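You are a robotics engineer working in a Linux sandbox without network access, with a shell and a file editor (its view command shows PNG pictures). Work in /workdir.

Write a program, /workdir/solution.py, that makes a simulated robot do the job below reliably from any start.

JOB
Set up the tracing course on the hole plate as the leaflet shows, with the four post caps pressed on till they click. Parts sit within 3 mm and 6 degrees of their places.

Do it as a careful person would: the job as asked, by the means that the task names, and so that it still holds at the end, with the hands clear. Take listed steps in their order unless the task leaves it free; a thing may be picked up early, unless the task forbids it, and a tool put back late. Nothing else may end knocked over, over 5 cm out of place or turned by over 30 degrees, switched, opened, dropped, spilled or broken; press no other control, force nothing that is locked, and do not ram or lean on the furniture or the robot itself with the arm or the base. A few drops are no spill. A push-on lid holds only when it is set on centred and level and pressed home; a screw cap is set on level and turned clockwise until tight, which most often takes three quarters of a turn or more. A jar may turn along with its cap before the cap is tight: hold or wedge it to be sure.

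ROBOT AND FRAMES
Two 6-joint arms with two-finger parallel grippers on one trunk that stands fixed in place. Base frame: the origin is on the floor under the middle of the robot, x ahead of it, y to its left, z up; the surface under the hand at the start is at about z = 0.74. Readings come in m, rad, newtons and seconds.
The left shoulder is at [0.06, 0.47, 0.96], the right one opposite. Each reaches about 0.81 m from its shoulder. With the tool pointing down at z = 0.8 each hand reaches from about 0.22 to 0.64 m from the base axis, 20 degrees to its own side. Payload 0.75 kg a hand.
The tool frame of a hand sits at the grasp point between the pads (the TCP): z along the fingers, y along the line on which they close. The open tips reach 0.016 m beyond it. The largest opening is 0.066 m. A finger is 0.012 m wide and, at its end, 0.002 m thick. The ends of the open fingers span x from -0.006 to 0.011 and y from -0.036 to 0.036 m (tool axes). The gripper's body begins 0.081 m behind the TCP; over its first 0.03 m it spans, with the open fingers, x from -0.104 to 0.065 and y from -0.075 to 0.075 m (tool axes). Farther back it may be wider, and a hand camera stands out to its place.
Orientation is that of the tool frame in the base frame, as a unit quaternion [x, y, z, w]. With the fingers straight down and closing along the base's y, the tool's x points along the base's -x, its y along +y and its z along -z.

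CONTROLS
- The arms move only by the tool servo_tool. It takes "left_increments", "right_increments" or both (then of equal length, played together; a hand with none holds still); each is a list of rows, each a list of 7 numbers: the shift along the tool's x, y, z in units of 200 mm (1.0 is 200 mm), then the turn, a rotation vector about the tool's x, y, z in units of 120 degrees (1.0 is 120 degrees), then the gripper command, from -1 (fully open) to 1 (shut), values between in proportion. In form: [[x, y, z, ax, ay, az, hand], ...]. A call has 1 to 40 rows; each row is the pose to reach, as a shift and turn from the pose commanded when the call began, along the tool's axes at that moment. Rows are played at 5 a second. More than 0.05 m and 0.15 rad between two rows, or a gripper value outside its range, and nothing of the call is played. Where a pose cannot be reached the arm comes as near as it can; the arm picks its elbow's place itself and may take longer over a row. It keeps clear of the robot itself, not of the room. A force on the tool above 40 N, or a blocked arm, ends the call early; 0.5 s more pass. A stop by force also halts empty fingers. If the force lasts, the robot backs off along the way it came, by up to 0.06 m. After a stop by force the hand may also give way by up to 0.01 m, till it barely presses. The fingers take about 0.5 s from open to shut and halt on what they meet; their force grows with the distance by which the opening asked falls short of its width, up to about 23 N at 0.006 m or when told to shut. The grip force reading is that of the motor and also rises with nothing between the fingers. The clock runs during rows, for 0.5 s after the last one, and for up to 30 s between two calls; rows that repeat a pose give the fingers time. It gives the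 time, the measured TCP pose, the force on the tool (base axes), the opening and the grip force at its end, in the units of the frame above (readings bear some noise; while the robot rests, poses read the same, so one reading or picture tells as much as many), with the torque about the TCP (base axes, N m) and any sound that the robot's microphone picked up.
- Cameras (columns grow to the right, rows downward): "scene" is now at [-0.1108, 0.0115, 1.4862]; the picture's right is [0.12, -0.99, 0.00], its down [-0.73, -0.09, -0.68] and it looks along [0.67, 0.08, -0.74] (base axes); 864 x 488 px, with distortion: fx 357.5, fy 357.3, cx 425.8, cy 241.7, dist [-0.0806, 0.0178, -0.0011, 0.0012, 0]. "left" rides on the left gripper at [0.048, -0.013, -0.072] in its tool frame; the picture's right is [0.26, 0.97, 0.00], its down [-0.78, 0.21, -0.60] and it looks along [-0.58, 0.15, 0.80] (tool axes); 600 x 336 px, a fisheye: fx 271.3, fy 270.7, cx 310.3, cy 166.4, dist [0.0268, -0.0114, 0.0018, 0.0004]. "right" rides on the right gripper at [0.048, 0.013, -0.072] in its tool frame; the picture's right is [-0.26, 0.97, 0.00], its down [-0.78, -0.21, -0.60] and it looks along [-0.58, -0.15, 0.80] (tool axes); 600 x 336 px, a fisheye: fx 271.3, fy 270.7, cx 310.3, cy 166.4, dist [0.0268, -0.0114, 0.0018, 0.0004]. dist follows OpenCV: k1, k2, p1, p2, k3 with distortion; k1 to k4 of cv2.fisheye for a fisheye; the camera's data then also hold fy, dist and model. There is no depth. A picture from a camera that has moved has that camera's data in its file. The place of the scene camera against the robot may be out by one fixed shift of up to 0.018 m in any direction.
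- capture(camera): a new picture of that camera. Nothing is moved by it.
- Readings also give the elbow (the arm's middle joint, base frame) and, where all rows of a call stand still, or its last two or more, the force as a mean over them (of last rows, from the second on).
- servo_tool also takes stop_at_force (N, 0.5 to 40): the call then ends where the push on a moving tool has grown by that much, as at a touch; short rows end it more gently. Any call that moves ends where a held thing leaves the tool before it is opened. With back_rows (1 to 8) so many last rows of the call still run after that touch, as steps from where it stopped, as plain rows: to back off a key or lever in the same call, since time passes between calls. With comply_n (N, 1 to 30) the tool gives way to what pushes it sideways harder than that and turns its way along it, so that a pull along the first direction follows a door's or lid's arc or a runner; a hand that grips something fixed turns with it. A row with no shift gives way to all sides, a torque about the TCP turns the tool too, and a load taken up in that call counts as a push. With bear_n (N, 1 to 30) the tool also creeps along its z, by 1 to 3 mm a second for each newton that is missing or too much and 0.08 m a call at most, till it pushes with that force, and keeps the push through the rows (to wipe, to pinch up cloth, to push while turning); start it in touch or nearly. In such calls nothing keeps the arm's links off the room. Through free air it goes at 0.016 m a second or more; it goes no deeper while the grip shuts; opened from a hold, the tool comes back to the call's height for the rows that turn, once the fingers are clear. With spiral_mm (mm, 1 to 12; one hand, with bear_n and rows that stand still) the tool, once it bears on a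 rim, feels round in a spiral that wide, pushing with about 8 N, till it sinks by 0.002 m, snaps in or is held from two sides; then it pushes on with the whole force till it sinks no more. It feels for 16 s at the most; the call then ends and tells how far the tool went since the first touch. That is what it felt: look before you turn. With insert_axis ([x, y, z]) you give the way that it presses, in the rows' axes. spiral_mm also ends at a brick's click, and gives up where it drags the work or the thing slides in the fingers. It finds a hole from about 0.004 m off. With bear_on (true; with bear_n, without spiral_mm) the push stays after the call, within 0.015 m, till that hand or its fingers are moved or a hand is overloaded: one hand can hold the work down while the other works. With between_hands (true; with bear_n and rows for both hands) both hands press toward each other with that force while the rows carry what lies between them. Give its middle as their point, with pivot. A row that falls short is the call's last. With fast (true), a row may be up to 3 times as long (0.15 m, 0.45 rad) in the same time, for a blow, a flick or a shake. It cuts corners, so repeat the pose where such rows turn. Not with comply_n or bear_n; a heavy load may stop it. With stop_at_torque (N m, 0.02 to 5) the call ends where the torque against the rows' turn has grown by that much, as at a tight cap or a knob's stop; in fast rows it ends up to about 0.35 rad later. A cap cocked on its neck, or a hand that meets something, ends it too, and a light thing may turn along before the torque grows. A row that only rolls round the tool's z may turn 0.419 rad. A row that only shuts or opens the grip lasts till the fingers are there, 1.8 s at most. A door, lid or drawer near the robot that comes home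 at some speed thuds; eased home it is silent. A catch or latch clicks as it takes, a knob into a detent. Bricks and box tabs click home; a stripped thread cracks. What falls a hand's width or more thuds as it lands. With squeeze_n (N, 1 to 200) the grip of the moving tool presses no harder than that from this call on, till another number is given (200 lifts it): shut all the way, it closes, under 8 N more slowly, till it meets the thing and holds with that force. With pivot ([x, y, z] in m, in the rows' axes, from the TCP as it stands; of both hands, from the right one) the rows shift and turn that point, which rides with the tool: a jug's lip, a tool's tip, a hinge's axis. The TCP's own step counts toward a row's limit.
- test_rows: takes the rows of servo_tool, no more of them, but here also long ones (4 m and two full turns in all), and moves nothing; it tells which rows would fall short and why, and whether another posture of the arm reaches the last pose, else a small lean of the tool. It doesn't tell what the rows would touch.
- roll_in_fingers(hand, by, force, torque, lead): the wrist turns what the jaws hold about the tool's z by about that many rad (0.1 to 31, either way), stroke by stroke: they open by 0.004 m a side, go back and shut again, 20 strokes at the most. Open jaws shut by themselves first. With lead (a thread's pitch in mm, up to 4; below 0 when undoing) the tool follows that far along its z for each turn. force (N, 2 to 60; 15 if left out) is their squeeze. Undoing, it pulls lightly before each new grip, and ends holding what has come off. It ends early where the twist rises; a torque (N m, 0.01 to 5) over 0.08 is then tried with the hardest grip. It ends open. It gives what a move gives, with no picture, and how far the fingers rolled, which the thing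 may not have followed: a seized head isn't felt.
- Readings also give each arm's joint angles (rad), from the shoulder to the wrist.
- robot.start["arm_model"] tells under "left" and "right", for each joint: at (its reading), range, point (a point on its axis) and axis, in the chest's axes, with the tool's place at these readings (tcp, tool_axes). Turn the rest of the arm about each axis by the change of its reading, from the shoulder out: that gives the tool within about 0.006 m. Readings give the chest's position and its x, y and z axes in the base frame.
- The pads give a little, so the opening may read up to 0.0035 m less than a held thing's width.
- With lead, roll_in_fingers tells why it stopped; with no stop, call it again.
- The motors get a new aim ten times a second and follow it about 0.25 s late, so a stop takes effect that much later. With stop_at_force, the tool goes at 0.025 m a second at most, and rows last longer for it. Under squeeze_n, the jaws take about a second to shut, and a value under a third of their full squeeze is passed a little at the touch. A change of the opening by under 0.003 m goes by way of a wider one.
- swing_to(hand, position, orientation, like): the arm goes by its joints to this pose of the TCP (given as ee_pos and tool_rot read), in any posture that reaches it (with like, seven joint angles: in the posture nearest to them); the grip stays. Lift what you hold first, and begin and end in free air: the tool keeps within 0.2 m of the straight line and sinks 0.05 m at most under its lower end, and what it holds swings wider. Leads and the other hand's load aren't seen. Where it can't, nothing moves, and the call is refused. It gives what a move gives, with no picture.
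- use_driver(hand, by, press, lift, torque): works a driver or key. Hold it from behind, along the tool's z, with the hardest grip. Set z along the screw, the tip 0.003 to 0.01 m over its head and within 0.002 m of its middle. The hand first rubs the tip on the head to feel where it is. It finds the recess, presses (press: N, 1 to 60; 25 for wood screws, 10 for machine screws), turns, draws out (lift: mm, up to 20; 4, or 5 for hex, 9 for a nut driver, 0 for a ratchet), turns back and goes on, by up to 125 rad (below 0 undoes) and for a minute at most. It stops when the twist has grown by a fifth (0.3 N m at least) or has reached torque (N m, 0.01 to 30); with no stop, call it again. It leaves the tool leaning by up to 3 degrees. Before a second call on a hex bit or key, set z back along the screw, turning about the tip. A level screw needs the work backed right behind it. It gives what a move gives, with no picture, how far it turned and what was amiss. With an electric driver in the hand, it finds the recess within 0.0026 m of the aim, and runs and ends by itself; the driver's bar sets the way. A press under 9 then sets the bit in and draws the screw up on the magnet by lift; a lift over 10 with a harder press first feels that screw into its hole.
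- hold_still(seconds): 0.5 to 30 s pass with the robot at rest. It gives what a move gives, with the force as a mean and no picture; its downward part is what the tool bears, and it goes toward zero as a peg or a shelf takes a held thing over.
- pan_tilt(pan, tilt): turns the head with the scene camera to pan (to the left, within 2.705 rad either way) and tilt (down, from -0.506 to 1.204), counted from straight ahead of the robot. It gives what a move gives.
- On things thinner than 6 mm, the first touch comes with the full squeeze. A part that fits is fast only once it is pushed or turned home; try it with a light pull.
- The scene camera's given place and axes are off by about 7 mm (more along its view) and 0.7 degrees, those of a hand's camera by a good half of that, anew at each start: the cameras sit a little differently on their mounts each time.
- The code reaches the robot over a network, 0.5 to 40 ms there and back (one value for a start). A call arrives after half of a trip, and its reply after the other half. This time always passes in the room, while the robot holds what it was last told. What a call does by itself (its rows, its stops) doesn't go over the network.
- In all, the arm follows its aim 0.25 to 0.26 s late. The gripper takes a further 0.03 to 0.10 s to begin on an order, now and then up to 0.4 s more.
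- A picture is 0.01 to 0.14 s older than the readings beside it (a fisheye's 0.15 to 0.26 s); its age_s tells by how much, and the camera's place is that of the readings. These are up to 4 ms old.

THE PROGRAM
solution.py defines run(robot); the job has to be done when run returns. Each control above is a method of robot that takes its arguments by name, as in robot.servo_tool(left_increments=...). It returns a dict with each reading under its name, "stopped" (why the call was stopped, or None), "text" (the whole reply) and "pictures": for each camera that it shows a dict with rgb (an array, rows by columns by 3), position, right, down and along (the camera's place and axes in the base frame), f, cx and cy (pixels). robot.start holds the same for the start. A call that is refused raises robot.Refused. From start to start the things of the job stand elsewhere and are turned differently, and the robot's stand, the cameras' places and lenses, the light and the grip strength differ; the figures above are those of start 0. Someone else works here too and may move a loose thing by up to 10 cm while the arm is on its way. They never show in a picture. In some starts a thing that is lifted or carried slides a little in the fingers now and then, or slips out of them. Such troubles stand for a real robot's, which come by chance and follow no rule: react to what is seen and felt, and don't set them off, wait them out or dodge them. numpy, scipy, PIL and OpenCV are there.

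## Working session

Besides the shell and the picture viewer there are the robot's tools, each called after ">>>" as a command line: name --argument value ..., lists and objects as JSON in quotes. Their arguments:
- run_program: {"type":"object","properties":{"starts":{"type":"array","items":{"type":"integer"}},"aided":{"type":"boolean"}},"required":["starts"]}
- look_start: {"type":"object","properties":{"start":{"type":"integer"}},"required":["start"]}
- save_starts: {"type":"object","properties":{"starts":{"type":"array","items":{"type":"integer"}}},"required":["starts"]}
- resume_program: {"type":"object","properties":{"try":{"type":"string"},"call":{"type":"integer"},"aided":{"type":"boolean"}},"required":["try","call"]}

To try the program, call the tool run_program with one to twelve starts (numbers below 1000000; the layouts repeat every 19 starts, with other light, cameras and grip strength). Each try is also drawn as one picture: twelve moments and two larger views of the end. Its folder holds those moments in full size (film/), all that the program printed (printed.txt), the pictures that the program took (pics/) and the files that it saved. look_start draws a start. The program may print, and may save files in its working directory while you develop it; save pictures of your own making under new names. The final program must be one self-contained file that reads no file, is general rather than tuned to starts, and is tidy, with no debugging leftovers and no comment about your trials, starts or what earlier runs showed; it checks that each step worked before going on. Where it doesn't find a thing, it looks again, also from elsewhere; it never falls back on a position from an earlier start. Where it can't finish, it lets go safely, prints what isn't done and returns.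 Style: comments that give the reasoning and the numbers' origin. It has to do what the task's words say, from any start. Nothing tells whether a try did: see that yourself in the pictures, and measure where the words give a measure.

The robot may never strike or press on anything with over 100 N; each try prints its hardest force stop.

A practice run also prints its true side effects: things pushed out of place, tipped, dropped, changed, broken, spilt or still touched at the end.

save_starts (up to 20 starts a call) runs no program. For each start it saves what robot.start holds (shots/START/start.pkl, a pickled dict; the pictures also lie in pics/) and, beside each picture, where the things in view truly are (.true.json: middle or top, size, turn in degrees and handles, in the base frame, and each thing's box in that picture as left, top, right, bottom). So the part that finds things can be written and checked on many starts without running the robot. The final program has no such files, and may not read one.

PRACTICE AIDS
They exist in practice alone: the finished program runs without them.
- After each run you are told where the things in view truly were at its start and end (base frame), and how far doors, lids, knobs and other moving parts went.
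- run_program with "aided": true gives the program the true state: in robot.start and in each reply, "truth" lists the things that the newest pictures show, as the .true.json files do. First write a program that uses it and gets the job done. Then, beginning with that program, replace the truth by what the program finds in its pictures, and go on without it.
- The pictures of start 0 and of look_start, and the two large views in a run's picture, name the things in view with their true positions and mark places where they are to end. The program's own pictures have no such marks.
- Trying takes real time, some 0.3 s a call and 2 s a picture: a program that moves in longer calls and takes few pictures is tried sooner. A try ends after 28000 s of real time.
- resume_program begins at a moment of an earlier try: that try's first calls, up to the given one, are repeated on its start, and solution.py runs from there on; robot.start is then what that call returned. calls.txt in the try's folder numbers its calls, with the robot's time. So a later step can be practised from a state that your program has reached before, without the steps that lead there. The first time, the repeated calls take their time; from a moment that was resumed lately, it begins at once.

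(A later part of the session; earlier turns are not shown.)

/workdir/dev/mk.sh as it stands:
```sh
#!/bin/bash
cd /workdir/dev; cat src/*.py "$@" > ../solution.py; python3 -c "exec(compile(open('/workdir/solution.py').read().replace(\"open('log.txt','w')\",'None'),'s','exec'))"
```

```bash
cd /workdir/dev && cat src/60_bench.py src/65_plan.py
```

```text
# ---------------------------------------------------------------- the bench and the room on it

# What stands 8 mm proud of the boards, in a board's frame (x away from the robot): the blocks
# under the contours and the pegs for the rings on one, the pegs for the caps on the other.
CONTOUR_RACK = np.array([(x + along, y + across, 8) for x in (-21, 34, 89) for y in (-42, 42)
                         for along in range(-16, 17, 4) for across in (-4, 4)]
                        + [(-88 + a, y + b, 8) for y in (-35, 35) for a in (-2, 2) for b in (-2, 2)]) * MM
CAP_RACK = np.array([(-80 + a, y + b, 8) for y in (-75, -25, 25, 75) for a in (-2, 2) for b in (-2, 2)]) * MM


def on_deck(decks, points, margin=0.0):
    """Whether points lie over the plate or a board; a deck is (pose, size)."""
    over = np.zeros(np.shape(points)[:-1], bool)
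    for pose, size in decks:
        over |= np.all(np.abs(pose.to_local(points)[..., :2]) < size / 2 + margin, axis=-1)
    return over


class Bench:
    """Where everything is, as far as we know."""

    def __init__(self, plate):
        self.plate, self.boards = plate, []
        self.front = np.inf             # x of the table's front edge
        self.back = np.inf              # x of the foot of the leaflet, at the least
        self.racks = np.zeros((0, 3))
        self.parts = []

    @property
    def decks(self):
        return [(self.plate, PLATE_SIZE)] + [(board, BOARD_SIZE) for board in self.boards]

    def complete(self):
        """Adds what follows from the parts' places: which rack is on which board, and the free depth."""
        caps = np.array([part.pose.p for part in self.parts if part.kind in (POST, CAP)]).reshape(-1, 3)
        self.racks = self.racks[:0]
        for board in self.boards:
            has_caps = on_deck([(board, BOARD_SIZE)], caps).any()
            self.racks = np.r_[self.racks, board.to_world(CAP_RACK if has_caps else CONTOUR_RACK)]
        depths = [pose.p[0] + np.abs(pose.R[0, :2]) @ size / 2 for pose, size in self.decks]
        self.back = max(depths + [part.middle[0] + 0.02 for part in self.parts])

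    def place(self, step):
        """The pose that a step of the leaflet asks for."""
        holes = np.array([HOLES[name] for name in step.holes])
        return self.plate * Pose(holes.mean(axis=0) + step.height * UP, rot_z(heading(holes[-1] - holes[0])))

    def on_plate(self, pose):
        return bool(on_deck(self.decks[:1], pose.p)) and pose.p[2] > DECK_Z - PEG - 4 * MM

    def move_plate(self, plate):
        """The plate was seen elsewhere; what stands on it has gone along."""
        plate = Pose([*plate.p[:2], DECK_Z], rot_z(heading(plate.R[:, 0])))
        change = plate * self.plate.inv()
        for part in self.parts:
            if self.on_plate(part.pose):
                part.pose = change * part.pose
        self.plate = plate

    def socket(self, kind, pose):
        """How deep a part at this pose stands in a hole or on a board's peg."""
        if not is_upright(pose) or not on_deck(self.decks, pose.p):
            return 0.0
        if kind.pegged:
            return PEG * (pose.p[2] < DECK_Z - PEG / 2)
        if self.on_plate(pose):
            return max(DECK_Z + STEM_TOP - pose.p[2], 0) * (pose.p[2] > DECK_Z + 0.025)
        on_peg = np.linalg.norm(self.racks[:, :2] - pose.p[:2], axis=1).min(initial=1) < 6 * MM
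        return 8 * MM * (on_peg and kind.family != 'contour')

    def on_stems(self, kind, pose):
        return not kind.pegged and self.on_plate(pose) and self.socket(kind, pose) > 0

    def at_rest(self, part):
        """A part's pose without the millimetre or two by which a fit may have it sunk or floating."""
        sunk = self.socket(part.kind, part.pose) * part.kind.pegged
        gap = self.ground(part.middle) - sunk - part.pose.to_world(part.kind.skin)[:, 2].min()
        return part.pose.shifted(gap * (abs(gap) < 3 * MM) * UP)

    def assembly(self, frame):
        """The parts put in place within 0.14 m of a frame, as one shape in that frame; None if there are none."""
        pieces = [(frame.inv() * part.pose).to_world(piece) for part in self.parts
                  if part.step and np.linalg.norm(part.pose.p - frame.p) < 0.14 for piece in part.kind.seated_shape.pieces]
        return Shape(pieces) if pieces else None

    def points(self, without=None):
        """Points all over everything that stands on the table and the decks."""
        return np.concatenate([self.racks, self.plate.to_world(NAME_BAR)]
                              + [part.pose.to_world(part.kind.skin) for part in self.parts if part is not without])

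    def safe_height(self):
        """Above this nothing is in the way; a contour on its board, the tallest loose thing, ends at 0.842."""
        return max(0.842, self.points()[:, 2].max()) + 0.018

    def ground(self, points, margin=0.0):
        return np.where(on_deck(self.decks, points, margin), DECK_Z, TABLE_Z)


FINGER_SHAPE, BODY_SHAPE = Shape(FINGER), Shape(HAND_BODY)
FINGER_SKIN, BODY_SKIN = FINGER_SHAPE.skin(6 * MM), BODY_SHAPE.skin(15 * MM)


def hand_skin(gap):
    return np.concatenate([BODY_SKIN] + [(FINGER_SKIN + [0, gap / 2, 0]) * [1, sign, 1] for sign in (-1, 1)])


def tightness(bench, points, tool, gap):
    """How near the hand comes to the points or the ground: 0 with room to spare, inf if it may touch.

    The fingers are placed by sight to about a millimetre, and the body's outline is known to
    about 3 mm; the cost is 1 at twice that. Only the fingertips may skim the ground.
    """
    local = tool.to_local(points)
    local = local[(np.abs(local[:, 1]) < 0.1) & (np.abs(local[:, 0] + 0.025) < 0.11) & (local[:, 2] < 0.03)]
    folded = np.c_[local[:, 0], np.abs(local[:, 1]) - gap / 2, local[:, 2]]
    hand = tool.to_world(hand_skin(gap))
    above = hand[:, 2] - bench.ground(hand, 3 * MM)
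    body = hand[:len(BODY_SKIN)]
    finger_room = FINGER_SHAPE.distance(folded[np.abs(folded[:, 0]) < 0.045]).min(initial=1) / MM
    body_room = min(BODY_SHAPE.distance(local[local[:, 2] < -0.05]).min(initial=1), above[:len(body)].min(),
                    np.min(bench.back + 0.6 * (body[:, 2] - TABLE_Z) - body[:, 0])) / (3 * MM)  # the leaflet leans back
    if finger_room < 0.7 or body_room < 0.5 or above.min() < 0.6 * MM:
        return np.inf
    return np.exp(0.9 * (2 - finger_room)) + np.exp(1.2 * (2 - body_room))


# ---------------------------------------------------------------- planning grips and ways

LEG_COST = 2.0          # of one pick and place, on the scale of the costs below


def strain(cal, tool):
    """How awkward a pose is for an arm; inf where it cannot be held and moved about with care.

    A nearly straight elbow or wrist turns small steps of the tool into big ones of the joints.
    """
    q = inverse(cal.side, tool)
    if q is None or past_trunk(tool) > 0:
        return np.inf
    q = q - cal.x[:6]
    if not (-0.3 < q[1] < 1.213 and q[2] > 0.52 and abs(q[3]) < 1.9 and 0.25 < q[4] < 2.1 and abs(q[5]) < 2.9):
        return np.inf
    return 0.15 * q[3] ** 2 + 0.08 * q[5] ** 2 + 25 * max(0.8 - q[2], 0) ** 2 + np.exp((q[1] - 1.2) / 0.02)


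class Grip:
    """One way to hold a part: the pads' middle at its point pad, where it has this width.

    The jaws close level. The hand is tilted about that line, towards the heading turn in the part's frame.
    """

    def __init__(self, cost, pad, width, tilt, turn=0.0):
        self.cost, self.pad, self.width, self.tilt = cost, pad, width, tilt
        self.on_wire = bool(width < 8 * MM)
        axes = tool_axes(turn, tilt)
        self.pose = Pose(pad - axes @ PAD, axes)        # of the tool in the part's frame

    def entry(self, tool):
        """Where the open hand comes down to a tool pose from. To a leg it slants in under the bend of the wire."""
        return tool.shifted(0.015 * UP - 0.025 * self.on_wire * tool.R[:, 2] * [1, 1, 0])

    def resembles(self, other):
        change = self.pose.inv() * other.pose
        return np.linalg.norm(vec_of(change.R)) < 12 * DEG and np.linalg.norm(change.p) < 12 * MM


def grips_of(kind):
    """Some tilt shows the camera a part's lower end; much tilt reaches farther or stands up a lying part."""
    def grip(x, height, width, dislike, tilt, turn=0):
        cost = min(((tilt - (20 if kind.pegged else 10)) / 40) ** 2, 1.7) + dislike
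        return Grip(cost, np.array([x, 0, height]) * MM, width * MM, tilt * DEG, turn * DEG)

    if kind.family != 'contour':
        tilts = np.r_[np.arange(-130, 131, 10), np.arange(-55, 56, 10), 47.5, 52.5]
        return [grip(*hold, tilt) for tilt in tilts for hold in kind.holds]
    # A leg of the wire can be taken from any side. That serves where the bar is hemmed in, lies across
    # the arm's reach or has fallen over. Its holes show best with the camera above the bar's middle.
    return ([grip(*hold, tilt) for tilt in range(-40, 51, 5) for hold in kind.holds]
            + [grip(35.5, height, 5, dislike - 0.4 * np.cos(turn * DEG), tilt, turn) for turn in range(0, 360, 15)
               for height, dislike, tilts in ((21, 1.4, (0, 10, 20, 30, 40, 50)), (27, 1.7, (35, 45, 55))) for tilt in tilts])


class Station:
    """A pose at which a part may be picked up or put down, and how each arm can hold it there."""

    def __init__(self, planner, pose, risk=0.0):
        self.planner, self.pose, self.risk = planner, pose, risk
        self.tried = {}
        kind = planner.kind
        self.others = planner.points[np.linalg.norm(planner.points - pose.p, axis=1) < 0.26]
        self.points = np.r_[self.others, pose.to_world(kind.skin)]
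        if kind.family == 'contour':
            self.spins = [0, np.pi]
        elif abs(pose.R[2, 2]) > 0.9:
            self.spins = np.arange(0, 360, 10) * DEG
        else:       # lying: the jaws close level
            self.spins = heading(pose.R[2]) + np.array([0, np.pi])

    def hold(self, side, number):
        """The cheapest way for an arm to use this grip here: (cost, spun pose of the part, opening)."""
        if (side, number) not in self.tried:
            planner, best = self.planner, (np.inf, None, None)
            grip = planner.grips[number]
            spun = [self.pose * Pose(R=rot_z(spin)) for spin in self.spins]
            costs = [strain(planner.cals[side], pose * grip.pose) if (pose.R @ grip.pose.R)[2, 2] < -0.55 else np.inf
                     for pose in spun]
            for k in np.argsort(costs):
                if costs[k] >= best[0] - 0.15:
                    break
                for wider, dislike in ((14 * MM, 0), (9 * MM, 0.3)):
                    cost = costs[k] + dislike + self.crowding(side, spun[k] * grip.pose, grip, grip.width + wider)
                    if cost < best[0]:
                        best = (cost, spun[k], grip.width + wider)
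                    if cost < costs[k] + 0.4:
                        break
            self.tried[side, number] = best
        return self.tried[side, number]

    def crowding(self, side, tool, grip, opening):
        """Cost of coming down to the tool's pose, closing and lifting; inf if the hand would touch anything."""
        entry = grip.entry(tool)
        stages = [(tool.shifted(rise * UP), self.points, opening) for rise in (0, 0.013)]
        stages += [(tool.shifted(rise * UP), self.others, grip.width) for rise in (0, 0.03)]
        stages += [(entry.shifted(rise * UP), self.points, opening) for rise in (0.02, 0.045) + (0,) * grip.on_wire]
        worst = 0.0
        for pose, points, gap in stages:
            if worst < np.inf:
                worst = max(worst, tightness(self.planner.bench, points, within_reach(side, pose), gap))
        return worst


class Leg:
    """One pick and place. source and target are the part's poses, spun so that the grip fits both."""

    def __init__(self, cost, side=None, grip=None, source=None, target=None, openings=None):
        self.cost, self.side, self.grip = cost, side, grip
        self.source, self.target, self.openings = source, target, openings


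class Planner:
    """Finds how a part gets to a pose: in one go, or put down on the way for another arm or grip."""

    def __init__(self, bench, cals, part, failed=()):
        self.bench, self.cals, self.part, self.kind = bench, cals, part, part.kind
        self.failed = failed        # legs that went wrong with this kind of part
        self.points = bench.points(without=part)
        self.grips = sorted(grips_of(part.kind), key=lambda grip: grip.cost)

    def leg(self, source, target, limit=np.inf):
        best = Leg(np.inf)
        for number, grip in enumerate(self.grips):
            if grip.cost + LEG_COST + target.risk >= min(best.cost - 0.1, limit):
                break
            for side in self.cals:
                cost = grip.cost + LEG_COST + target.risk
                cost += 0.7 * sum(leg.side == side and leg.grip.resembles(grip) for leg in self.failed)
                first, second = (target, source) if (side, number) in target.tried else (source, target)
                if cost + first.hold(side, number)[0] < best.cost:
                    second.hold(side, number)
                    pick, put = source.hold(side, number), target.hold(side, number)
                    if cost + pick[0] + put[0] < best.cost:
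                        best = Leg(cost + pick[0] + put[0], side, grip, pick[1], put[1], (pick[2], put[2]))
        return best

    def room_at(self, pose):
        """Level distance between the part at this pose and the nearest other thing."""
        skin = pose.to_world(self.kind.skin)[:, :2]
        return cKDTree(skin).query(self.points[:, :2])[0].min()

    def stops(self):
        """Free places to put the part down on the way, each with the risk of doing so."""
        bench, kind = self.bench, self.kind
        if kind.pegged:
            taken = {name for step in COURSE for name in step.holes}
            spots = [Pose(hole - PEG * UP) for name, hole in HOLES.items() if name not in taken]
        elif kind.family == 'contour':
            spots = []
        else:       # between the holes
            spots = [Pose(spot) for spot in level_grid((-0.08, 0.1), (-0.04, 0.06), 0, 0.04).reshape(-1, 3)]
        stops = [(bench.plate * spot, 0.0) for spot in spots]
        table = level_grid((bench.front + 0.035, 0.5), (-0.24, 0.241), TABLE_Z, 0.02).reshape(-1, 3)
        if kind.family == 'contour':
            poses = [Pose(spot, rot_z(yaw * DEG)) for spot in table for yaw in (90, 70, 110, 50, 130, 25, 155, 0)]
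        else:
            poses = [] if kind.pegged else [Pose(spot) for spot in table]
            if not is_upright(self.part.pose):      # laid down again the other way round
                poses += [pose for spot in table for pose in resting_poses(kind, spot, TABLE_Z, True)[:24:3]]
        spread = []
        for pose in sorted(poses, key=lambda pose: abs(pose.p[1] - bench.plate.p[1] / 2) + abs(pose.p[0] - 0.33)):
            skin = pose.to_world(kind.skin[::5])
            if (skin[:, 0].min() > bench.front + 0.015 and not on_deck(bench.decks, skin, 0.014).any()
                    and all(np.linalg.norm(pose.p - other.p) > 0.05 or np.trace(pose.R.T @ other.R) < 2.95 for other in spread)):
                spread.append(pose)
        stops += [(pose, 0.3 if is_upright(pose) else 1.5) for pose in spread[:40]]
        rooms = [self.room_at(pose) for pose, _ in stops]
        return [Station(self, pose, risk + np.exp(-room / 0.012)) for (pose, risk), room in zip(stops, rooms) if room > 0.01]

    def route(self, goal, most=3):
        """The cheapest legs to the goal, or None."""
        source, target = Station(self, self.bench.at_rest(self.part)), Station(self, goal)
        best = [self.leg(source, target)]

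        def total(legs):
            return sum(leg.cost for leg in legs)

        if most > 1 and total(best) > 2 * LEG_COST + 0.5:
            stops = self.stops()
            firsts = [self.leg(source, stop, total(best) - LEG_COST) for stop in stops]
            for stop, first in sorted(zip(stops, firsts), key=lambda entry: entry[1].cost):
                if first.cost + LEG_COST < total(best):
                    best = min(best, [first, self.leg(stop, target, total(best) - first.cost)], key=total)
            if most > 2 and total(best) == np.inf:
                lasts = [self.leg(stop, target) for stop in stops]
                pairs = sorted(((first.cost + last.cost + other.risk, k, n) for k, first in enumerate(firsts)
                                for n, (last, other) in enumerate(zip(lasts, stops)) if k != n), key=lambda pair: pair[0])
                for least, k, n in pairs:
                    if least + LEG_COST + 1 >= total(best):
                        break
                    best = min(best, [firsts[k], self.leg(stops[k], stops[n]), lasts[n]], key=total)
        return best if total(best) < np.inf else None
```

```bash
cd /workdir/dev && cat src/52_parts.py src/55_fit.py; cat mock.py dlog.py t_sv3.py
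```

```text
# ---------------------------------------------------------------- the parts and the leaflet
# Sizes are in mm and were measured on close-up pictures. A part's frame has its origin in the
# middle of its underside, z up and, for a contour, x along the bar.

class Kind:
    """One sort of part. It has its colour up to the height tinted, most of it about the height middle.

    holds lists where the pads may take it, as (x, height, width there, dislike).
    """

    def __init__(self, name, family, pieces, colour, tinted, middle, width, holds):
        self.name, self.family, self.colour, self.holds = name, family, colour, holds
        self.tinted, self.middle, self.width = tinted * MM, middle * MM, width * MM
        self.shape = Shape(pieces)
        self.skin = self.shape.skin(4 * MM)
        self.height = self.skin[:, 2].max()
        self.pegged = family in ('pin', 'post')
        self.ends = np.outer([-1, 1] if family == 'contour' else [0], [HOLE_SPAN, 0, 0])    # its peg or holes
        # In a hole the peg does not show.
        self.seated_shape = Shape(pieces[1:]) if self.pegged else self.shape


def heights(width, *best_first):
    return [(0, height, width, 0.12 * rank) for rank, height in enumerate(best_first)]


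def pin(name, colour, tinted, middle, *head):
    body = [(9.3, 14), (9.9, 14.6), (9.9, 27.4), (9.3, 28)]
    return Kind(name, 'pin', lathe(PEG_PROFILE, body, *head), colour, tinted, middle, 20, heights(20, 23, 25.5, 21, 27.5))


def contour(name, colour, half_wire):
    """A bar with a hole near each end and a 5 mm wire, symmetric about the middle, on two collars."""
    path = np.array(half_wire + [(-x, z) for x, z in half_wire[-2::-1]])
    knots = [lathe(ball_profile(2.5, z, 4), count=8)[0] + [x * MM, 0, 0] for x, z in path]
    marks = [lathe(profile, count=16)[0] + [side * x * MM, 0, 0] for side in (-1, 1)
             for x, profile in ((60, [(4.5, 8), (4.5, 8.05)]), (35.5, [(4.3, 8), (4.3, 10)]))]
    wire = [np.concatenate(pair) for pair in zip(knots, knots[1:])]
    # The deeper the fingers reach past the bar and the nearer its middle, the safer it hangs.
    holds = [(x, height, 22, dislike + (x / 25) ** 2) for x in (0, -10, 10, -20, 20)
             for height, dislike in ((1.5, 0), (4, 0.3), (7.5, 1))]
    return Kind(name, 'contour', [slab(142, 22, 0, 8, 7)] + marks + wire, colour, 8.02, 4, 22, holds)


PEG = 14 * MM               # length of the 8 mm peg under each pin and post
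HOLE_SPAN = 60 * MM         # from a contour's middle to each of its holes
STEM_TOP = 58 * MM          # of a post above the plate; its shoulder is at 30 mm
PEG_PROFILE = [(3, 0), (4, 1), (4, 14)]
START_CONE = pin('start cone', 'green', 58, 27, [(9, 28), (0.6, 58)])
FINISH_CONE = pin('finish cone', 'red', 58, 27, [(9, 28), (0.6, 58)])
BALL = pin('gauge ball', 'black', 28.1, 19, [(3, 28), (3, 47)], ball_profile(10, 56))
TEACH = pin('teach point', 'brass', 70, 26, [(3.9, 28), (3.9, 53), (0.3, 70)])
POST = Kind('post', 'post', lathe(PEG_PROFILE, [(8.4, 14), (9, 14.6), (9, 43.4), (8.4, 44)],
                                  [(4, 44), (4, 69.5), (3.2, 71.3), (2, 72)]), 'polished steel', 72, 32, 18,
            heights(18, 33, 38, 27))
ZIGZAG = contour('zigzag contour', 'black', [(35.5, 10), (35.5, 52), (32, 58), (15, 32), (0, 62)])
WAVE = contour('wave contour', 'blue', [(35.5, 10), (35, 32), (30, 52), (22, 59.5), (13, 50), (0, 33)])
ARCH = contour('arch contour', 'red', [(35.5, 10), (35.5, 35), (32, 50), (24, 61), (13, 67.5), (0, 69.5)])
RING = Kind('ring', 'ring', lathe([(9.9, 0), (9.9, 8)], [(4.5, 8), (4.5, 8.05)]), 'steel', 8.02, 4, 20, heights(20, 7.8))
CAP = Kind('cap', 'cap', lathe([(8.9, 0), (8.9, 14), (6.5, 18)]), 'orange', 18, 9, 18, heights(18, 10, 12, 14))


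class Step:
    """One part's place: its holes and the height of its underside above the plate."""

    def __init__(self, kind, holes, height):
        self.kind, self.holes, self.height = kind, holes.split(), height * MM
        self.name = f"{kind.name} at {'-'.join(self.holes)}"


# The leaflet in its order. Like parts that follow each other are in one of its pictures.
COURSE = [Step(START_CONE, 'A2', -14), Step(FINISH_CONE, 'F3', -14), Step(BALL, 'D3', -14), Step(TEACH, 'C2', -14),
          *[Step(POST, hole, -14) for hole in ('B1', 'E1', 'B4', 'E4')],
          Step(ZIGZAG, 'B4 E4', 30), Step(WAVE, 'B1 E1', 30), Step(ARCH, 'B1 B4', 38),
          *[Step(RING, hole, 38) for hole in ('E1', 'E4')],
          *[Step(CAP, hole, 47) for hole in ('B1', 'E1', 'B4', 'E4')]]

PLATE_SIZE = np.array([0.25, 0.18])
BOARD_SIZE = np.array([0.25, 0.21])
BOARD = Shape([slab(*BOARD_SIZE / MM, -22, 0, 5)])


class Part:
    def __init__(self, kind, pose):
        self.kind, self.pose = kind, pose
        self.step = None            # the step of the leaflet that it has been put in place for

    @property
    def middle(self):
        return self.pose.to_world(self.kind.middle * UP)


def is_upright(pose):
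    return pose.R[2, 2] > 0.9


def shape_at(kind, pose):
    """What shows of a part at this pose."""
    in_hole = abs(pose.p[2] - (DECK_Z - PEG)) < 4 * MM and is_upright(pose)
    return kind.seated_shape if in_hole else kind.shape


# ---------------------------------------------------------------- fitting a shape to pictures

def edge_strength(view, pixels, normals):
    """Relative change of colour per pixel across a line with these normals."""
    change = sample(view.slope_x, pixels) * normals[..., :1] + sample(view.slope_y, pixels) * normals[..., 1:]
    return np.sqrt(np.sum(change ** 2, axis=-1))


def find_edges(view, pixels, normals, reach):
    """For each point of an outline: how far out along its normal the edge lies, and a weight."""
    steps = np.linspace(-reach, reach, int(8 * reach) + 1)
    strength = edge_strength(view, pixels[:, None] + steps[:, None] * normals[:, None], normals[:, None])
    is_peak = (strength[:, 1:-1] >= strength[:, :-2]) & (strength[:, 1:-1] > strength[:, 2:])
    merit = is_peak * np.sqrt(strength[:, 1:-1]) * np.exp(-(steps[1:-1] / reach) ** 2)
    best, rows = merit.argmax(axis=1) + 1, np.arange(len(pixels))
    before, peak, after = (strength[rows, best + k] for k in (-1, 0, 1))
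    finer = np.clip(0.5 * (after - before) / np.maximum(2 * peak - before - after, 1e-9), -0.5, 0.5)
    weight = (merit.max(axis=1) > 0) * peak ** 2 / (peak ** 2 + 0.03 ** 2)
    return steps[best] + finer * (steps[1] - steps[0]), weight


def fit_shape(views, shape, start, spread, reaches=(4, 3, 2, 1.5)):
    """Moves a shape onto its edges in the views; returns its pose and the share of its outline found.

    spread gives the uncertainty of start: three shifts and three turns along the part's own axes.
    """
    x, found = np.zeros(6), 0.0

    def place(values):
        return start * Pose().nudged(values * spread)

    for reach in reaches:
        slopes, gaps, weights = [], [], []
        for view in views:
            points, pixels, normals = outline(view, shape, place(x))
            seen = view.shows(pixels)
            points, pixels, normals = points[seen], pixels[seen], normals[seen]
            gap, weight = find_edges(view, pixels, normals, reach)
            moved = [view.project(place(x + 0.01 * e).to_world(points)) - pixels for e in np.eye(6)]
            slopes.append(np.sum(np.array(moved) * normals, axis=2).T / 0.01)
            gaps.append(gap)
            weights.append(weight)
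        slope, gap, weight = map(np.concatenate, (slopes, gaps, weights))
        if len(gap) < 6:
            return start, 0.0
        step = np.zeros(6)
        for width in (reach, reach / 2, reach / 4, reach / 4):
            trust = weight / (1 + ((gap - slope @ step) / width) ** 2) ** 2 / 0.8 ** 2
            step = np.linalg.solve((slope.T * trust) @ slope + np.eye(6), (slope.T * trust) @ gap - x)
        x = x + step
        found = np.mean(weight * (np.abs(gap - slope @ step) < 0.8))
    return place(x), found


def likeness(view, kind, pose, shifts):
    """How well (0 to 1) a part fits a picture at each of these shifts, and the share of it that is in view.

    Most of the score is for edges that run along its outline; edges that cross it count against it,
    so clutter scores nothing. The rest is for its colour inside and not outside.
    """
    size = view.focal[0] * kind.width / np.linalg.norm(pose.p - view.pose.p)
    points, _, normals = outline(view, shape_at(kind, pose), pose, max(2.0, size / 6))
    pixels = view.project(pose.to_world(points)[None] + shifts[:, None])
    seen = view.shows(pixels)
    across, along = (edge_strength(view, pixels, way[None]) ** 2 for way in (normals, normals[:, ::-1] * [1, -1]))
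    sharp = (across - along) / (across + along + 0.012 ** 2)        # 0.012: about the pictures' grain
    edges = np.sum(seen * sharp, axis=1) / (seen.sum(axis=1) + 3)
    tinted = seen & (points[:, 2] <= kind.tinted)
    inside, outside = (sample(view.colour(kind.colour), pixels + normals * step * max(1.5, size / 12)) for step in (-1, 1))
    # Steel looks like the table and the plate, so in front of those only its edges speak for it.
    colour = inside * (1 - (1 - np.maximum(sharp, 0) if 'steel' in kind.colour else 0.8) * outside)
    colour = np.sum(tinted * colour, axis=1) / (tinted.sum(axis=1) + 3)
    return 0.65 * edges + 0.35 * colour, seen.mean(axis=1)
# kinematic smoke test of the whole program (no vision, no contacts)
import sys,pickle,os,random
os.chdir('/tmp'); sys.path.insert(0,'/workdir/dev')
from tb import truth_bench,loadpic
import tb,glob
G={}; exec(compile(''.join(open(f).read() for f in sorted(glob.glob('/workdir/dev/src/*.py'))),'sol','exec'),G)
globals().update({k:v for k,v in G.items() if not k.startswith('__')})
S=int(sys.argv[1]); FAIL=float(sys.argv[2]) if len(sys.argv)>2 else 0
start=pickle.load(open(f'/workdir/shots/{S}/start.pkl','rb'))
class R:
    class Refused(Exception): pass
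    def __init__(s):
        s.start=start; s.t=0; s.c={k:Pose(start[k+'_ee_pos'],Rotation.from_quat(start[k+'_tool_rot']).as_matrix()) for k in SIDES}; s.g={k:0.066 for k in SIDES}; s.n=0
    def rep(s,text=''):
        r=dict(t=s.t,stopped=None,text=text); s.n+=1
        for k in SIDES:
            q=inverse(k,s.c[k]); a=G['JOB'][0].arms[k]; q=q+a.lag(q,a.way); p=forward(k,q); c=G['NOW'].get('c')
            r.update({k+'_ee_pos':p.p,k+'_tool_rot':Rotation.from_matrix(p.R).as_quat(),k+'_joint angles':np.insert(q,2,0),k+'_opening':s.g[k] if s.g[k]>0 else c.grip.width-0.001,k+'_contact_force':[0,0,0]})
            if c and c.kind is CAP and c.held and c.arm.side==k and c.step and np.linalg.norm((p*c.held).p-c.leg.target.p)<0.003: r['text']='heard: snap'
        return r
    def servo_tool(s,**k):
        (n,rows),=k.items(); side=n.split('_')[0]; base=s.c[side]; assert len(rows)<=40
        for r in rows:
            r=np.array(r); new=base*Pose(r[:3]*0.2,rot_vec(r[3:6]*120*DEG)); d=s.c[side].inv()*new
            assert np.linalg.norm(d.p)<=0.05 and np.linalg.norm(vec_of(d.R))<=0.15
            s.c[side]=new; s.g[side]=(1-r[6])*0.033
        s.t+=0.5+0.2*len(rows); return s.rep()
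    def swing_to(s,hand,position,orientation,like): s.c[hand]=Pose(position,Rotation.from_quat(orientation).as_matrix()); s.t+=2; return s.rep()
    def hold_still(s,seconds): s.t+=seconds; return s.rep()
    def capture(s,camera): return dict(pictures={camera:start['pictures'][camera]})
    def pan_tilt(s,**k): return s.rep()
G['spot']=lambda v,k,p,r:p
G['spot_in_hand']=lambda v,t,k,g,h:h
G['plate_in']=lambda v,p,r:None if random.random()<FAIL else p
G['plate_close_up']=lambda v,p:(p,[1,2,3])
G['fit_shape']=lambda v,s,p,*a,**k:(p,0.2 if FAIL else 0.5)
G['likeness']=lambda v,k,p,sh:(np.full(len(sh),0.7),np.ones(len(sh)))
def cal(j):
    b=truth_bench(S); j.bench=Bench(Pose(b.plate.p,b.plate.R)); j.bench.boards=[Pose(x.p,x.R) for x in b.boards]; j.bench.front=b.front
    K={k.name:k for k in (START_CONE,FINISH_CONE,BALL,TEACH,ZIGZAG,WAVE,ARCH,POST,RING,CAP)}
    j.bench.parts=[Part(K[p.kind.name],Pose(p.pose.p,p.pose.R)) for p in b.parts]; j.bench.complete()
Lookout.calibrate=cal
Lookout.survey=lambda j,shift=np.zeros(3): Survey(j.sweep(shift),j.bench,[])
exec(compile(open('/workdir/dev/dlog.py').read(),'dlog','exec'),G)
r=R(); G['run'](r); print('calls',r.n,'t',r.t)


# ======== development logging (not part of the final program)
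import pickle, sys, time, traceback
np.set_printoptions(precision=1, suppress=True, linewidth=200)
SHOTS=[]; EVENTS=[]; JOB=[None]; NOW={}
_log=open('log.txt','w')
def L(*a): print(*a,file=_log,flush=True)
def mm(v): return (np.asarray(v)/MM).round(1)
def PP(p): return None if p is None else (p.p.copy(),p.R.copy())
def wrapm(cls,name,after):
    f=getattr(cls,name)
    def g(self,*a,**k):
        r=f(self,*a,**k); after(self,r,*a,**k); return r
    setattr(cls,name,g)
_View=View.__init__
def _vi(self,picture,pose,white=1.0): _View(self,picture,pose,white); self.pic=dict(picture,rgb=cv2.imencode('.jpg',np.asarray(picture['rgb'])[...,::-1],[1,97,cv2.IMWRITE_JPEG_SAMPLING_FACTOR,cv2.IMWRITE_JPEG_SAMPLING_FACTOR_444])[1]); self.white=white
View.__init__=_vi
def _look(a,v):
    v.n=len(SHOTS); SHOTS.append(dict(side=a.side,q=a.q,gap=a.gap,pic=v.pic,white=v.white,cam=PP(v.pose),tool=PP(a.tool),t=a.reply['t'],fits=[],tag=sys._getframe(2).f_code.co_name+':'+sys._getframe(3).f_code.co_name))
wrapm(Arm,'look',_look)
_take=Arm.take
def _t(self,reply):
    _take(self,reply)
    if reply is not self.robot.start:
        extra=[l for l in reply['text'].split('\n') if not l.startswith(('left_','right_','chest','head','t:','truth')) and 'joints allow' not in l and 'stops so far' not in l]
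        if extra: L('      >>',round(reply['t'],1),extra)
Arm.take=_t
_spot=spot
def spot(view,kind,pose,reach):
    global SEEN
    keep=SEEN; SEEN=-1; r=_spot(view,kind,pose,reach); SEEN=keep; sc=score_grid([view],kind,r,0.6*MM,0.6*MM)[1].max()
    SHOTS[view.n]['fits'].append((kind.name,PP(r),PP(pose))); L(f'    #{view.n} spot',mm(r.p-pose.p),(vec_of(r.R@pose.R.T)/DEG).round(1),'%.2f'%sc)
    return r if sc>SEEN else None
_sih=spot_in_hand
def spot_in_hand(view,tool,kind,grip,held):
    r=_sih(view,tool,kind,grip,held); d=held.inv()*r; SHOTS[view.n]['fits'].append((kind.name,PP(tool*r),PP(tool*held)))
    if sys._getframe(2).f_code.co_name=='feel_in':
        c=NOW['c']; S=NOW.get('seat',c.leg.target); E=(S.inv()*tool*r).to_world(kind.ends)/MM; E[:,2]-=c.sink/MM; E[:,0]-=[-60,60]
        FE.append('%s[%.1f,%.1f,%.1f;%.1f,%.1f|%.0f]'%('~'*NOW['stir'],E[:,0].mean(),*E[:,1],*E[:,2],c.arm.bearing())); NOW['n']=view.n; return r
    L(f'    #{view.n} inhand',mm(d.p),(vec_of(d.R)/DEG).round(1),'%.2f'%likeness(view,kind,tool*r,np.zeros((1,3)))[0][0],'gap',mm(NOW['c'].arm.gap)); return r
_pi=plate_in
def plate_in(view,plate,reach):
    r=_pi(view,plate,reach); L(f'    #{view.n} plate',None if r is None else (mm(r.p-plate.p)[:2],round(float(heading((plate.inv()*r).R[:,0])/DEG),2),len(hole_middles(view,view.pose,r)[0]))); return r
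def _bn(c,r,view,seat): NOW['nb']=None if r is None else mm(r.p-seat.p)
wrapm(Carry,'by_neighbours',_bn)
def _si(c,r,view):
    if c.on_plate: L(f'    #{view.n} seat',mm(r.p-(c.bench.plate*c.local).p),'holes',len(hole_middles(view,view.pose,r*c.local.inv())[0]),'nb',NOW.get('nb')); SHOTS[view.n]['seat']=PP(r)
    NOW['seat']=r
wrapm(Carry,'seat_in',_si)
TR=[]; NUDGES=[]; FE=[]
def _fe(c,r,seat,sink):
    if FE: L('      feel',r,'#%d'%NOW['n'],'aim',mm(NOW.get('seat',c.leg.target).to_local(seat.p))[:2],'swing %.0f'%(c.swing/DEG),' '.join(FE)); FE.clear(); TR.clear()
wrapm(Carry,'feel_in',_fe)
def _nd(a,r,goal,point,drop,force=0.0,stir=0):
    m=a.miss(goal,point); TR.append('%.1f,%.1f,%.1f|%.0f'%(*(-m[:3]/MM),a.bearing())+'~'*bool(stir)); NOW['stir']=bool(stir)
    NUDGES.append((a.side,sys._getframe(2).f_code.co_name,a.q,inverse(a.side,a.commanded),a.way.copy(),m,drop,force,a.reply[a.side+'_contact_force']))
wrapm(Arm,'nudge',_nd)
def _lw(a,r,goal,point,force,step,stir=0):
    who=sys._getframe(2).f_code.co_name; c=NOW['c']; P=a.tool*c.held; S=NOW.get('seat',c.leg.target); G=goal*c.held
    L(f'      {who} aim',S.R.T@mm(G.p-S.p),'got',S.R.T@mm(P.p-S.p),'sink',mm(c.sink),'rot',(vec_of(S.R.T@P.R)/DEG).round(1),'F',np.array(a.reply[a.side+'_contact_force']).round().astype(int),' '.join(TR)); TR.clear()
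wrapm(Arm,'lower',_lw)
def _st(a,r,goal,point,slack):
    e=a.miss(goal,point)
    if len(TR)>4 or np.hypot(*e[:2])>slack or e[2]>2*slack or np.linalg.norm(e[3:5])>1.5*DEG: L('      settle rot',-e[3:]/DEG,' '.join(TR))
    TR.clear()
wrapm(Arm,'settle',_st)
def _ci(c,r,lookout,part,leg,step=None):
    NOW['c']=c; NOW.pop('seat',None); a=c.arm; q=lambda P:(inverse(leg.side,P*leg.grip.pose)/DEG).round().astype(int)
    L(f"t={a.reply['t']:.0f} {step.name if step else 'stage '+part.kind.name} {leg.side} tilt {leg.grip.tilt/DEG:.0f} turn {heading(np.cross(leg.grip.pose.R[:,1],UP))/DEG:.0f} pad",mm(leg.grip.pad),'cost %.1f'%(leg.cost-LEG_COST),'from',mm(leg.source.p).round().astype(int),'to',mm(leg.target.p).round().astype(int),'q',q(leg.source),q(leg.target),'open',mm(leg.openings))
wrapm(Carry,'__init__',_ci)
def _in(c,r,tool):
    n=len(SHOTS)-1; SHOTS[n]['fits'].append((c.kind.name,PP(NOW.get('seat',c.part.pose)),PP(c.part.pose))); L(f'    #{n} check',r,mm(c.part.pose.p-c.leg.target.p))
wrapm(Carry,'inspect',_in)
_rf=refine
def refine(views,kind,pose,spread=None):
    r=_rf(views,kind,pose,spread)
    if sys._getframe(1).f_code.co_name=='review': L('    review',kind.name,'%.2f'%r[1])
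    return r
_print=print
def print(*a,**k):
    if a and a[0]=='Looking again:' and not isinstance(a[1],Mishap): L(traceback.format_exc())
    _print(*a,**k)
def _sv(j,r,*a):
    b=j.bench; L('survey #%d'%len(SHOTS),'plate',mm(b.plate.p),round(heading(b.plate.R[:,0])/DEG,1),'front %.3f back %.3f'%(b.front,b.back),'boards',[(mm(x.p[:2]).tolist(),round(float(heading(x.R[:,0])/DEG))) for x in b.boards])
    L('   ','; '.join('%s %s%s'%(p.kind.name[:6],mm(p.pose.p).round().astype(int).tolist(),'' if is_upright(p.pose) else 'L') for p in b.parts if p.step is None))
    EVENTS.append(dict(n=len(SHOTS),plate=PP(b.plate),boards=[PP(x) for x in b.boards],front=b.front,parts=[(p.kind.name,PP(p.pose),p.step and COURSE.index(p.step)) for p in b.parts]))
wrapm(Lookout,'survey',_sv)
def _cal(j,r):
    for s,a in j.arms.items(): L(s,a.cal.x[:6]/DEG,mm(a.cal.x[6:9]),a.cal.x[9:]/DEG)
wrapm(Lookout,'calibrate',_cal)
wrapm(Lookout,'__init__',lambda j,r,robot: JOB.__setitem__(0,j))
_mi=Mishap.__init__
def _m(self,*a): _mi(self,*a); L('!! MISHAP',*a)
Mishap.__init__=_m
_run=run
def run(robot):
    t0=time.time()
    try: _run(robot)
    except BaseException: L(traceback.format_exc()); print(traceback.format_exc()[-400:])
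    finally:
        j=JOB[0]; L('end t=%.0f real %.0f cpu %.0f'%(max(a.reply['t'] for a in j.arms.values()),time.time()-t0,time.process_time()))
        pickle.dump(dict(shots=SHOTS,events=EVENTS,nudges=NUDGES,cal={s:a.cal.x for s,a in j.arms.items()}),open('out.pkl','wb'))
from rv import *
for name in sys.argv[1:]:
    name,ev,kn=name.split(':'); d=loadrun(name); e=d['events'][int(ev)]; t0=time.time()
    views=[mkview(s) for s in d['shots'][e['n']-16:e['n']]]
    b=Bench(Pose(*e['plate'])); sv=Survey(views,b,[]); b.boards=sv.boards(); b.front=sv.front_edge()
    kind=[k for k in KINDS.values() if k.name.startswith(kn)][0]
    b.parts=[Part(KINDS[p[0]],Pose(*p[1])) for p in e['parts'] if p[2] is not None or p[0]!=kind.name]
    lacking=sum(s.kind is kind for s in COURSE)-sum(p.kind is kind for p in b.parts)
    F=sv.find(kind,b.parts,lacking)
    print(name,ev,'%.0fs'%(time.time()-t0),lacking,[((p.middle/MM).round(),p.pose.R[2].round(2),round(refine(views,kind,p.pose)[1],2)) for p in F],flush=True)
    if F:
        ims=[]
        for v in best_views(views,kind,F[0].pose,3):
            im=np.clip(v.rgb[...,::-1],0,255).astype(np.uint8); im=cv2.resize(im,None,fx=3,fy=3,interpolation=cv2.INTER_CUBIC)
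            for p in outline(v,kind.shape,F[0].pose,2)[1]: cv2.circle(im,tuple(((p+.5)*3-.5).round().astype(int).tolist()),1,(255,0,255),-1)
            c=(v.project(F[0].middle)*3).astype(int); im=np.pad(im,((300,300),(300,300),(0,0))); ims.append(im[c[1]+100:c[1]+500,c[0]+50:c[0]+550])
        show_grid(ims,3); import shutil; shutil.copy('/tmp/g.png',f'/tmp/g_{name[-2:]}.png')
```

```bash
cd /workdir/dev && (time python3 mock.py 3 0.3) 2>&1 | tail -8; grep -E "^t=|MISHAP|Traceback|Error" /tmp/log.txt | cut -c1-170 | head -40
```

```text
The course is set up.
calls 594 t 656.0999999999998

real	1m13.027s
user	1m9.580s
sys	0m2.467s
t=49 start cone at A2 right tilt 20 turn 0 pad [ 0.  0. 23.] cost 0.1 from [ 618 -493  740] to [501 -62 748] q [-2 43 83 -3 34  6] [43 50 68  1 42 -3] open [34. 34.]
t=83 finish cone at F3 right tilt 20 turn 0 pad [ 0.  0. 23.] cost 0.0 from [ 611 -216  740] to [297 -48 748] q [25 52 66 -2 43  4] [ 60  31 105   4  24  -9] open [34. 34
t=111 gauge ball at D3 right tilt 20 turn 0 pad [ 0.  0. 23.] cost 0.0 from [ 538 -531  740] to [374 -69 748] q [ -7  32 105   0  23  -1] [51 35 98  3 27 -6] open [34. 34
t=143 teach point at C2 right tilt 15 turn 0 pad [ 0.  0. 23.] cost 0.1 from [ 377 -517  740] to [424 -41 748] q [ -4  16 137 -26  15  51] [50 45 76 -2 44  6] open [34. 3
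t=174 post at B1 right tilt 15 turn 0 pad [ 0.  0. 33.] cost 0.1 from [ 515 -255  748] to [472 -13 748] q [ 22  36  92  14  41 -48] [48 56 53 -1 56  4] open [32. 32.]
t=204 post at E1 right tilt 15 turn 0 pad [ 0.  0. 33.] cost 0.1 from [ 515 -305  748] to [357  18 748] q [ 16  34  96  16  40 -56] [59 46 72 -1 47  5] open [32. 32.]
t=233 post at B4 right tilt 15 turn 0 pad [ 0.  0. 33.] cost 0.2 from [ 515 -355  748] to [ 441 -128  748] q [ 19  32  99 -18  40  62] [41 36 92  1 37 -5] open [32. 32.]
t=264 post at E4 right tilt 20 turn 0 pad [ 0.  0. 33.] cost 0.0 from [ 515 -405  748] to [326 -97 748] q [  8  27 111   2  22  -4] [ 54  27 111   1  22  -1] open [32. 32
t=31 zigzag contour at B4-E4 left tilt 35 turn 0 pad [-20.    0.    1.5] cost 2.5 from [464 209 770] to [ 384 -113  792] q [  18   33  108   59   37 -111] [ 71  61  45 -3
t=336 wave contour at B1-E1 left tilt 5 turn 0 pad [0.  0.  1.5] cost 0.4 from [573 225 770] to [414   3 792] q [ 24  55  56   5  67 -58] [54 57 47 -3 72 40] open [36. 36
t=374 arch contour at B1-B4 left tilt 20 turn -150 pad [35.5  0.  21. ] cost 2.9 from [518 217 770] to [457 -70 800] q [ 22  32  97  17  34 -42] [ 49  60  37  10  65 -29]
t=412 ring at E1 left tilt 0 turn 0 pad [0.  0.  7.8] cost 1.2 from [402 164 762] to [357  18 800] q [42 37 92  0 52  1] [57 48 62  0 70 12] open [34. 34.]
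t=441 ring at E4 left tilt 15 turn 0 pad [0.  0.  7.8] cost 1.5 from [391 233 762] to [326 -97 800] q [ 36  24 119  -4  22   8] [65 56 46  0 62  0] open [34. 34.]
t=299 cap at B1 right tilt -25 turn 0 pad [ 0.  0. 10.] cost 2.4 from [ 354 -255  762] to [472 -13 809] q [35 38 94  2 73  4] [ 42  49  62  21  52 127] open [32. 27.]
t=513 cap at E1 right tilt 5 turn 0 pad [ 0.  0. 10.] cost 0.2 from [ 354 -305  762] to [357  18 809] q [ 29  18 127   0  30  -1] [59 50 55 -2 70 25] open [32. 32.]
t=543 cap at B4 right tilt 15 turn 0 pad [ 0.  0. 12.] cost 0.4 from [ 354 -355  762] to [ 441 -128  809] q [ 24  12 139 -14  14  27] [ 36  38  79  17  61 -87] open [32. 
t=573 cap at E4 right tilt 5 turn 0 pad [ 0.  0. 10.] cost 0.2 from [ 354 -405  762] to [326 -97 809] q [ 13  14 135  -1  26   3] [56 29 95 -4 53 43] open [32. 32.]
```

```bash
cd /workdir/dev && cat rv.py; cat src/20_view.py
```

```text
from lib import *
KINDS={k.name:k for k in (START_CONE,FINISH_CONE,BALL,TEACH,ZIGZAG,WAVE,ARCH,POST,RING,CAP)}
def loadrun(name):
    return pickle.load(open((glob.glob(f'/workdir/runs/{name}/out.pkl')+glob.glob(f'/workdir/runs/{name}*/out.pkl'))[0],'rb'))
def mkview(s):
    pic=dict(s['pic'],rgb=cv2.imdecode(s['pic']['rgb'],1)[...,::-1]); v=View(pic,Pose(*s['cam']),s['white'])
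    v.free[cv2.dilate(paint(v,fingers(s['gap']),Pose(*s['tool'])),disc(4))>0]=0; return v
def draw(d,n,plate=None,crop=None,sc=1):
    s=d['shots'][n]; v=mkview(s); im=np.clip(v.rgb[...,::-1]*1.1,0,255).astype(np.uint8)
    if sc!=1: im=cv2.resize(im,None,fx=sc,fy=sc,interpolation=cv2.INTER_CUBIC)
    im=np.ascontiguousarray(im); P=lambda p:tuple(((p+0.5)*sc-0.5).round().astype(int).tolist())
    for k,new,old in s['fits']:
        for p in outline(v,shape_at(KINDS[k],Pose(*new)),Pose(*new),6/sc)[1]: cv2.circle(im,P(p),1 if sc>1 else 0,(255,0,255),-1)
    if plate is not None:
        for p in v.project(plate.to_world(HOLE_POINTS)): cv2.circle(im,P(p),1,(0,255,0),-1)
    if crop: im=im[crop[1]*sc:crop[3]*sc,crop[0]*sc:crop[2]*sc]
    return lab(im,f"{n} {s['tag']}")
if __name__=='__main__':
    d=loadrun(sys.argv[1]); ns=[int(a) for a in sys.argv[2:] if a.isdigit()]
    pl=lambda n:Pose(*([e for e in d['events'] if e['n']<=n] or d['events'])[-1]['plate']) if 'p' in sys.argv and d['events'] else None
    if 'z' in sys.argv: show_grid([draw(d,n,pl(n),(170,20,430,300),2) for n in ns],3)
    else: show_grid([draw(d,n,pl(n),(40,0,560,336)) for n in ns],3)
# ---------------------------------------------------------------- pictures

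# log(red / green) and log(blue / green) of each material under white light, then their tolerances.
COLOURS = {'red': (1.1, -0.08, 0.5, 0.25), 'green': (-0.85, -0.53, 0.5, 0.3), 'blue': (-0.48, 0.62, 0.3, 0.35),
           'orange': (0.52, -1.25, 0.18, 0.55), 'brass': (0.25, -0.95, 0.15, 0.48), 'wood': (0.18, -0.3, 0.11, 0.15),
           'steel': (0.03, -0.04, 0.11, 0.17), 'polished steel': (0.075, -0.12, 0.12, 0.2), 'black': (0, 0, 0.2, 0.25)}


def white_of(picture):
    """A camera's colour cast: the table, plate and walls that fill its picture are grey."""
    pixels = np.asarray(picture['rgb'], np.float32)[::3, ::3].reshape(-1, 3)
    top = pixels.max(axis=1)
    greys = pixels[(np.ptp(pixels, axis=1) < 0.25 * top) & (top > 80) & (top < 240)]
    return np.median(greys / greys[:, 1:2], axis=0) if len(greys) else np.ones(3, np.float32)


def given_camera(picture):
    axes = np.stack([picture['right'], picture['down'], picture['along']], axis=1)
    return Pose(picture['position'], Rotation.from_matrix(axes).as_matrix())


class View:
    """A picture with its lens and our best knowledge of where it was taken from."""

    def __init__(self, picture, pose, white=1.0):
        self.rgb = np.asarray(picture['rgb'], np.float32) / white
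        self.colours = {}
        self.pose = pose
        self.fisheye = picture['model'] == 'fisheye'
        self.dist = np.array(picture['dist'], float)
        self.focal = np.array([picture['f'], picture['fy']], float)
        self.centre = np.array([picture['cx'], picture['cy']], float)
        self.grey = self.rgb.mean(axis=2)
        smooth = cv2.GaussianBlur(self.rgb, (0, 0), 0.6)
        level = 32 * (cv2.GaussianBlur(self.grey, (0, 0), 5)[..., None] + 25)
        self.slope_x, self.slope_y = (cv2.Scharr(smooth, -1, *order) / level for order in ((1, 0), (0, 1)))
        self.free = np.ones(self.grey.shape, np.uint8)      # pixels that show the room
        if self.fisheye:
            # The lens's image circle ends about 300 px from the middle of the picture.
            rows, cols = np.indices(self.grey.shape)
            self.free[np.hypot(cols - cols.mean(), rows - rows.mean()) > 288] = 0

    def project(self, points, pose=None):
        x, y, z = np.moveaxis((pose or self.pose).to_local(points), -1, 0)
        k = self.dist
        if self.fisheye:
            r = np.hypot(x, y) + 1e-12
            t = np.arctan2(r, z)
            t2 = np.minimum(t * t, 2.5)
            scale = t * (1 + t2 * (k[0] + t2 * (k[1] + t2 * (k[2] + t2 * k[3])))) / r
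            a, b = x * scale, y * scale
        else:
            x, y = x / np.maximum(z, 1e-3), y / np.maximum(z, 1e-3)
            r2 = x * x + y * y
            scale = 1 + r2 * (k[0] + r2 * (k[1] + r2 * k[4]))
            a = x * scale + 2 * k[2] * x * y + k[3] * (r2 + 2 * x * x)
            b = y * scale + k[2] * (r2 + 2 * y * y) + 2 * k[3] * x * y
        return np.stack([a, b], axis=-1) * self.focal + self.centre

    def rays(self, pixels):
        pixels = np.asarray(pixels, float).reshape(-1, 1, 2)
        lens = np.array([[self.focal[0], 0, self.centre[0]], [0, self.focal[1], self.centre[1]], [0, 0, 1]])
        undistort = cv2.fisheye.undistortPoints if self.fisheye else cv2.undistortPoints
        flat = undistort(pixels, lens, self.dist).reshape(-1, 2)
        return unit(np.c_[flat, np.ones(len(flat))]) @ self.pose.R.T

    def on_level(self, pixels, z):
        """Where the pixels' rays meet the level plane at height z."""
        rays = self.rays(pixels)
        return self.pose.p + rays * ((z - self.pose.p[2]) / np.minimum(rays[:, 2], -1e-3))[:, None]

    def shows(self, pixels):
        return sample(self.free, pixels, cv2.INTER_NEAREST) > 0

    def colour(self, name):
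        """How much (0 to 1) each pixel looks like this material."""
        if name not in self.colours:
            red, green, blue = cv2.split(np.log(cv2.GaussianBlur(self.rgb, (0, 0), 0.6) + 8))
            u, v, u_range, v_range = COLOURS[name]
            like = 1 / (1 + (((red - green - u) / u_range) ** 2 + ((blue - green - v) / v_range) ** 2) ** 2)
            if name == 'black':     # black parts have a third of the table's brightness, steel in shadow 0.6
                like /= 1 + (self.grey / (0.52 * np.median(self.grey[self.free > 0]) + 1)) ** 8
            self.colours[name] = like.astype(np.float32)
        return self.colours[name]

    def patches(self, name):
        """Like colour, but steel counts only where it stands out from the greys around it."""
        if 'steel' not in name:
            return self.colour(name)
        if 'odd' not in self.colours:
            around = cv2.medianBlur(np.uint8(np.clip(self.rgb, 0, 255)), 61)
            change = np.abs(np.log((cv2.GaussianBlur(self.rgb, (0, 0), 1) + 8) / (around + np.float32(8)))).max(axis=2)
            self.colours['odd'] = cv2.dilate(np.clip(change / 0.2, 0, 1), disc(1))
        return self.colours['odd'] * self.colour(name)


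def sample(image, pixels, mode=cv2.INTER_LINEAR):
    """The image's values at pixels of any shape [..., 2]; zero outside it."""
    shape = pixels.shape[:-1]
    flat = np.clip(pixels.reshape(-1, 2), -1e4, 1e4).astype(np.float32)
    count = len(flat)
    flat = np.pad(flat, ((0, -count % 512 if count else 512), (0, 0))).reshape(-1, 512, 2)
    values = cv2.remap(image, flat, None, mode)
    return values.reshape(-1, *image.shape[2:])[:count].reshape(*shape, *image.shape[2:])


def level_grid(x_range, y_range, z, step):
    x, y = np.meshgrid(np.arange(*x_range, step), np.arange(*y_range, step), indexing='ij')
    return np.stack([x, y, np.full_like(x, z)], axis=-1)


def disc(radius):
    return cv2.getStructuringElement(cv2.MORPH_ELLIPSE, (2 * radius + 1, 2 * radius + 1))
```

```bash
cd /workdir/dev && ./mk.sh dlog.py && cp -r src /tmp/src_022 && python3 -c "import ast;ast.parse(open('/workdir/solution.py').read())" && wc -l /workdir/solution.py
```

```text
2251 /workdir/solution.py
```

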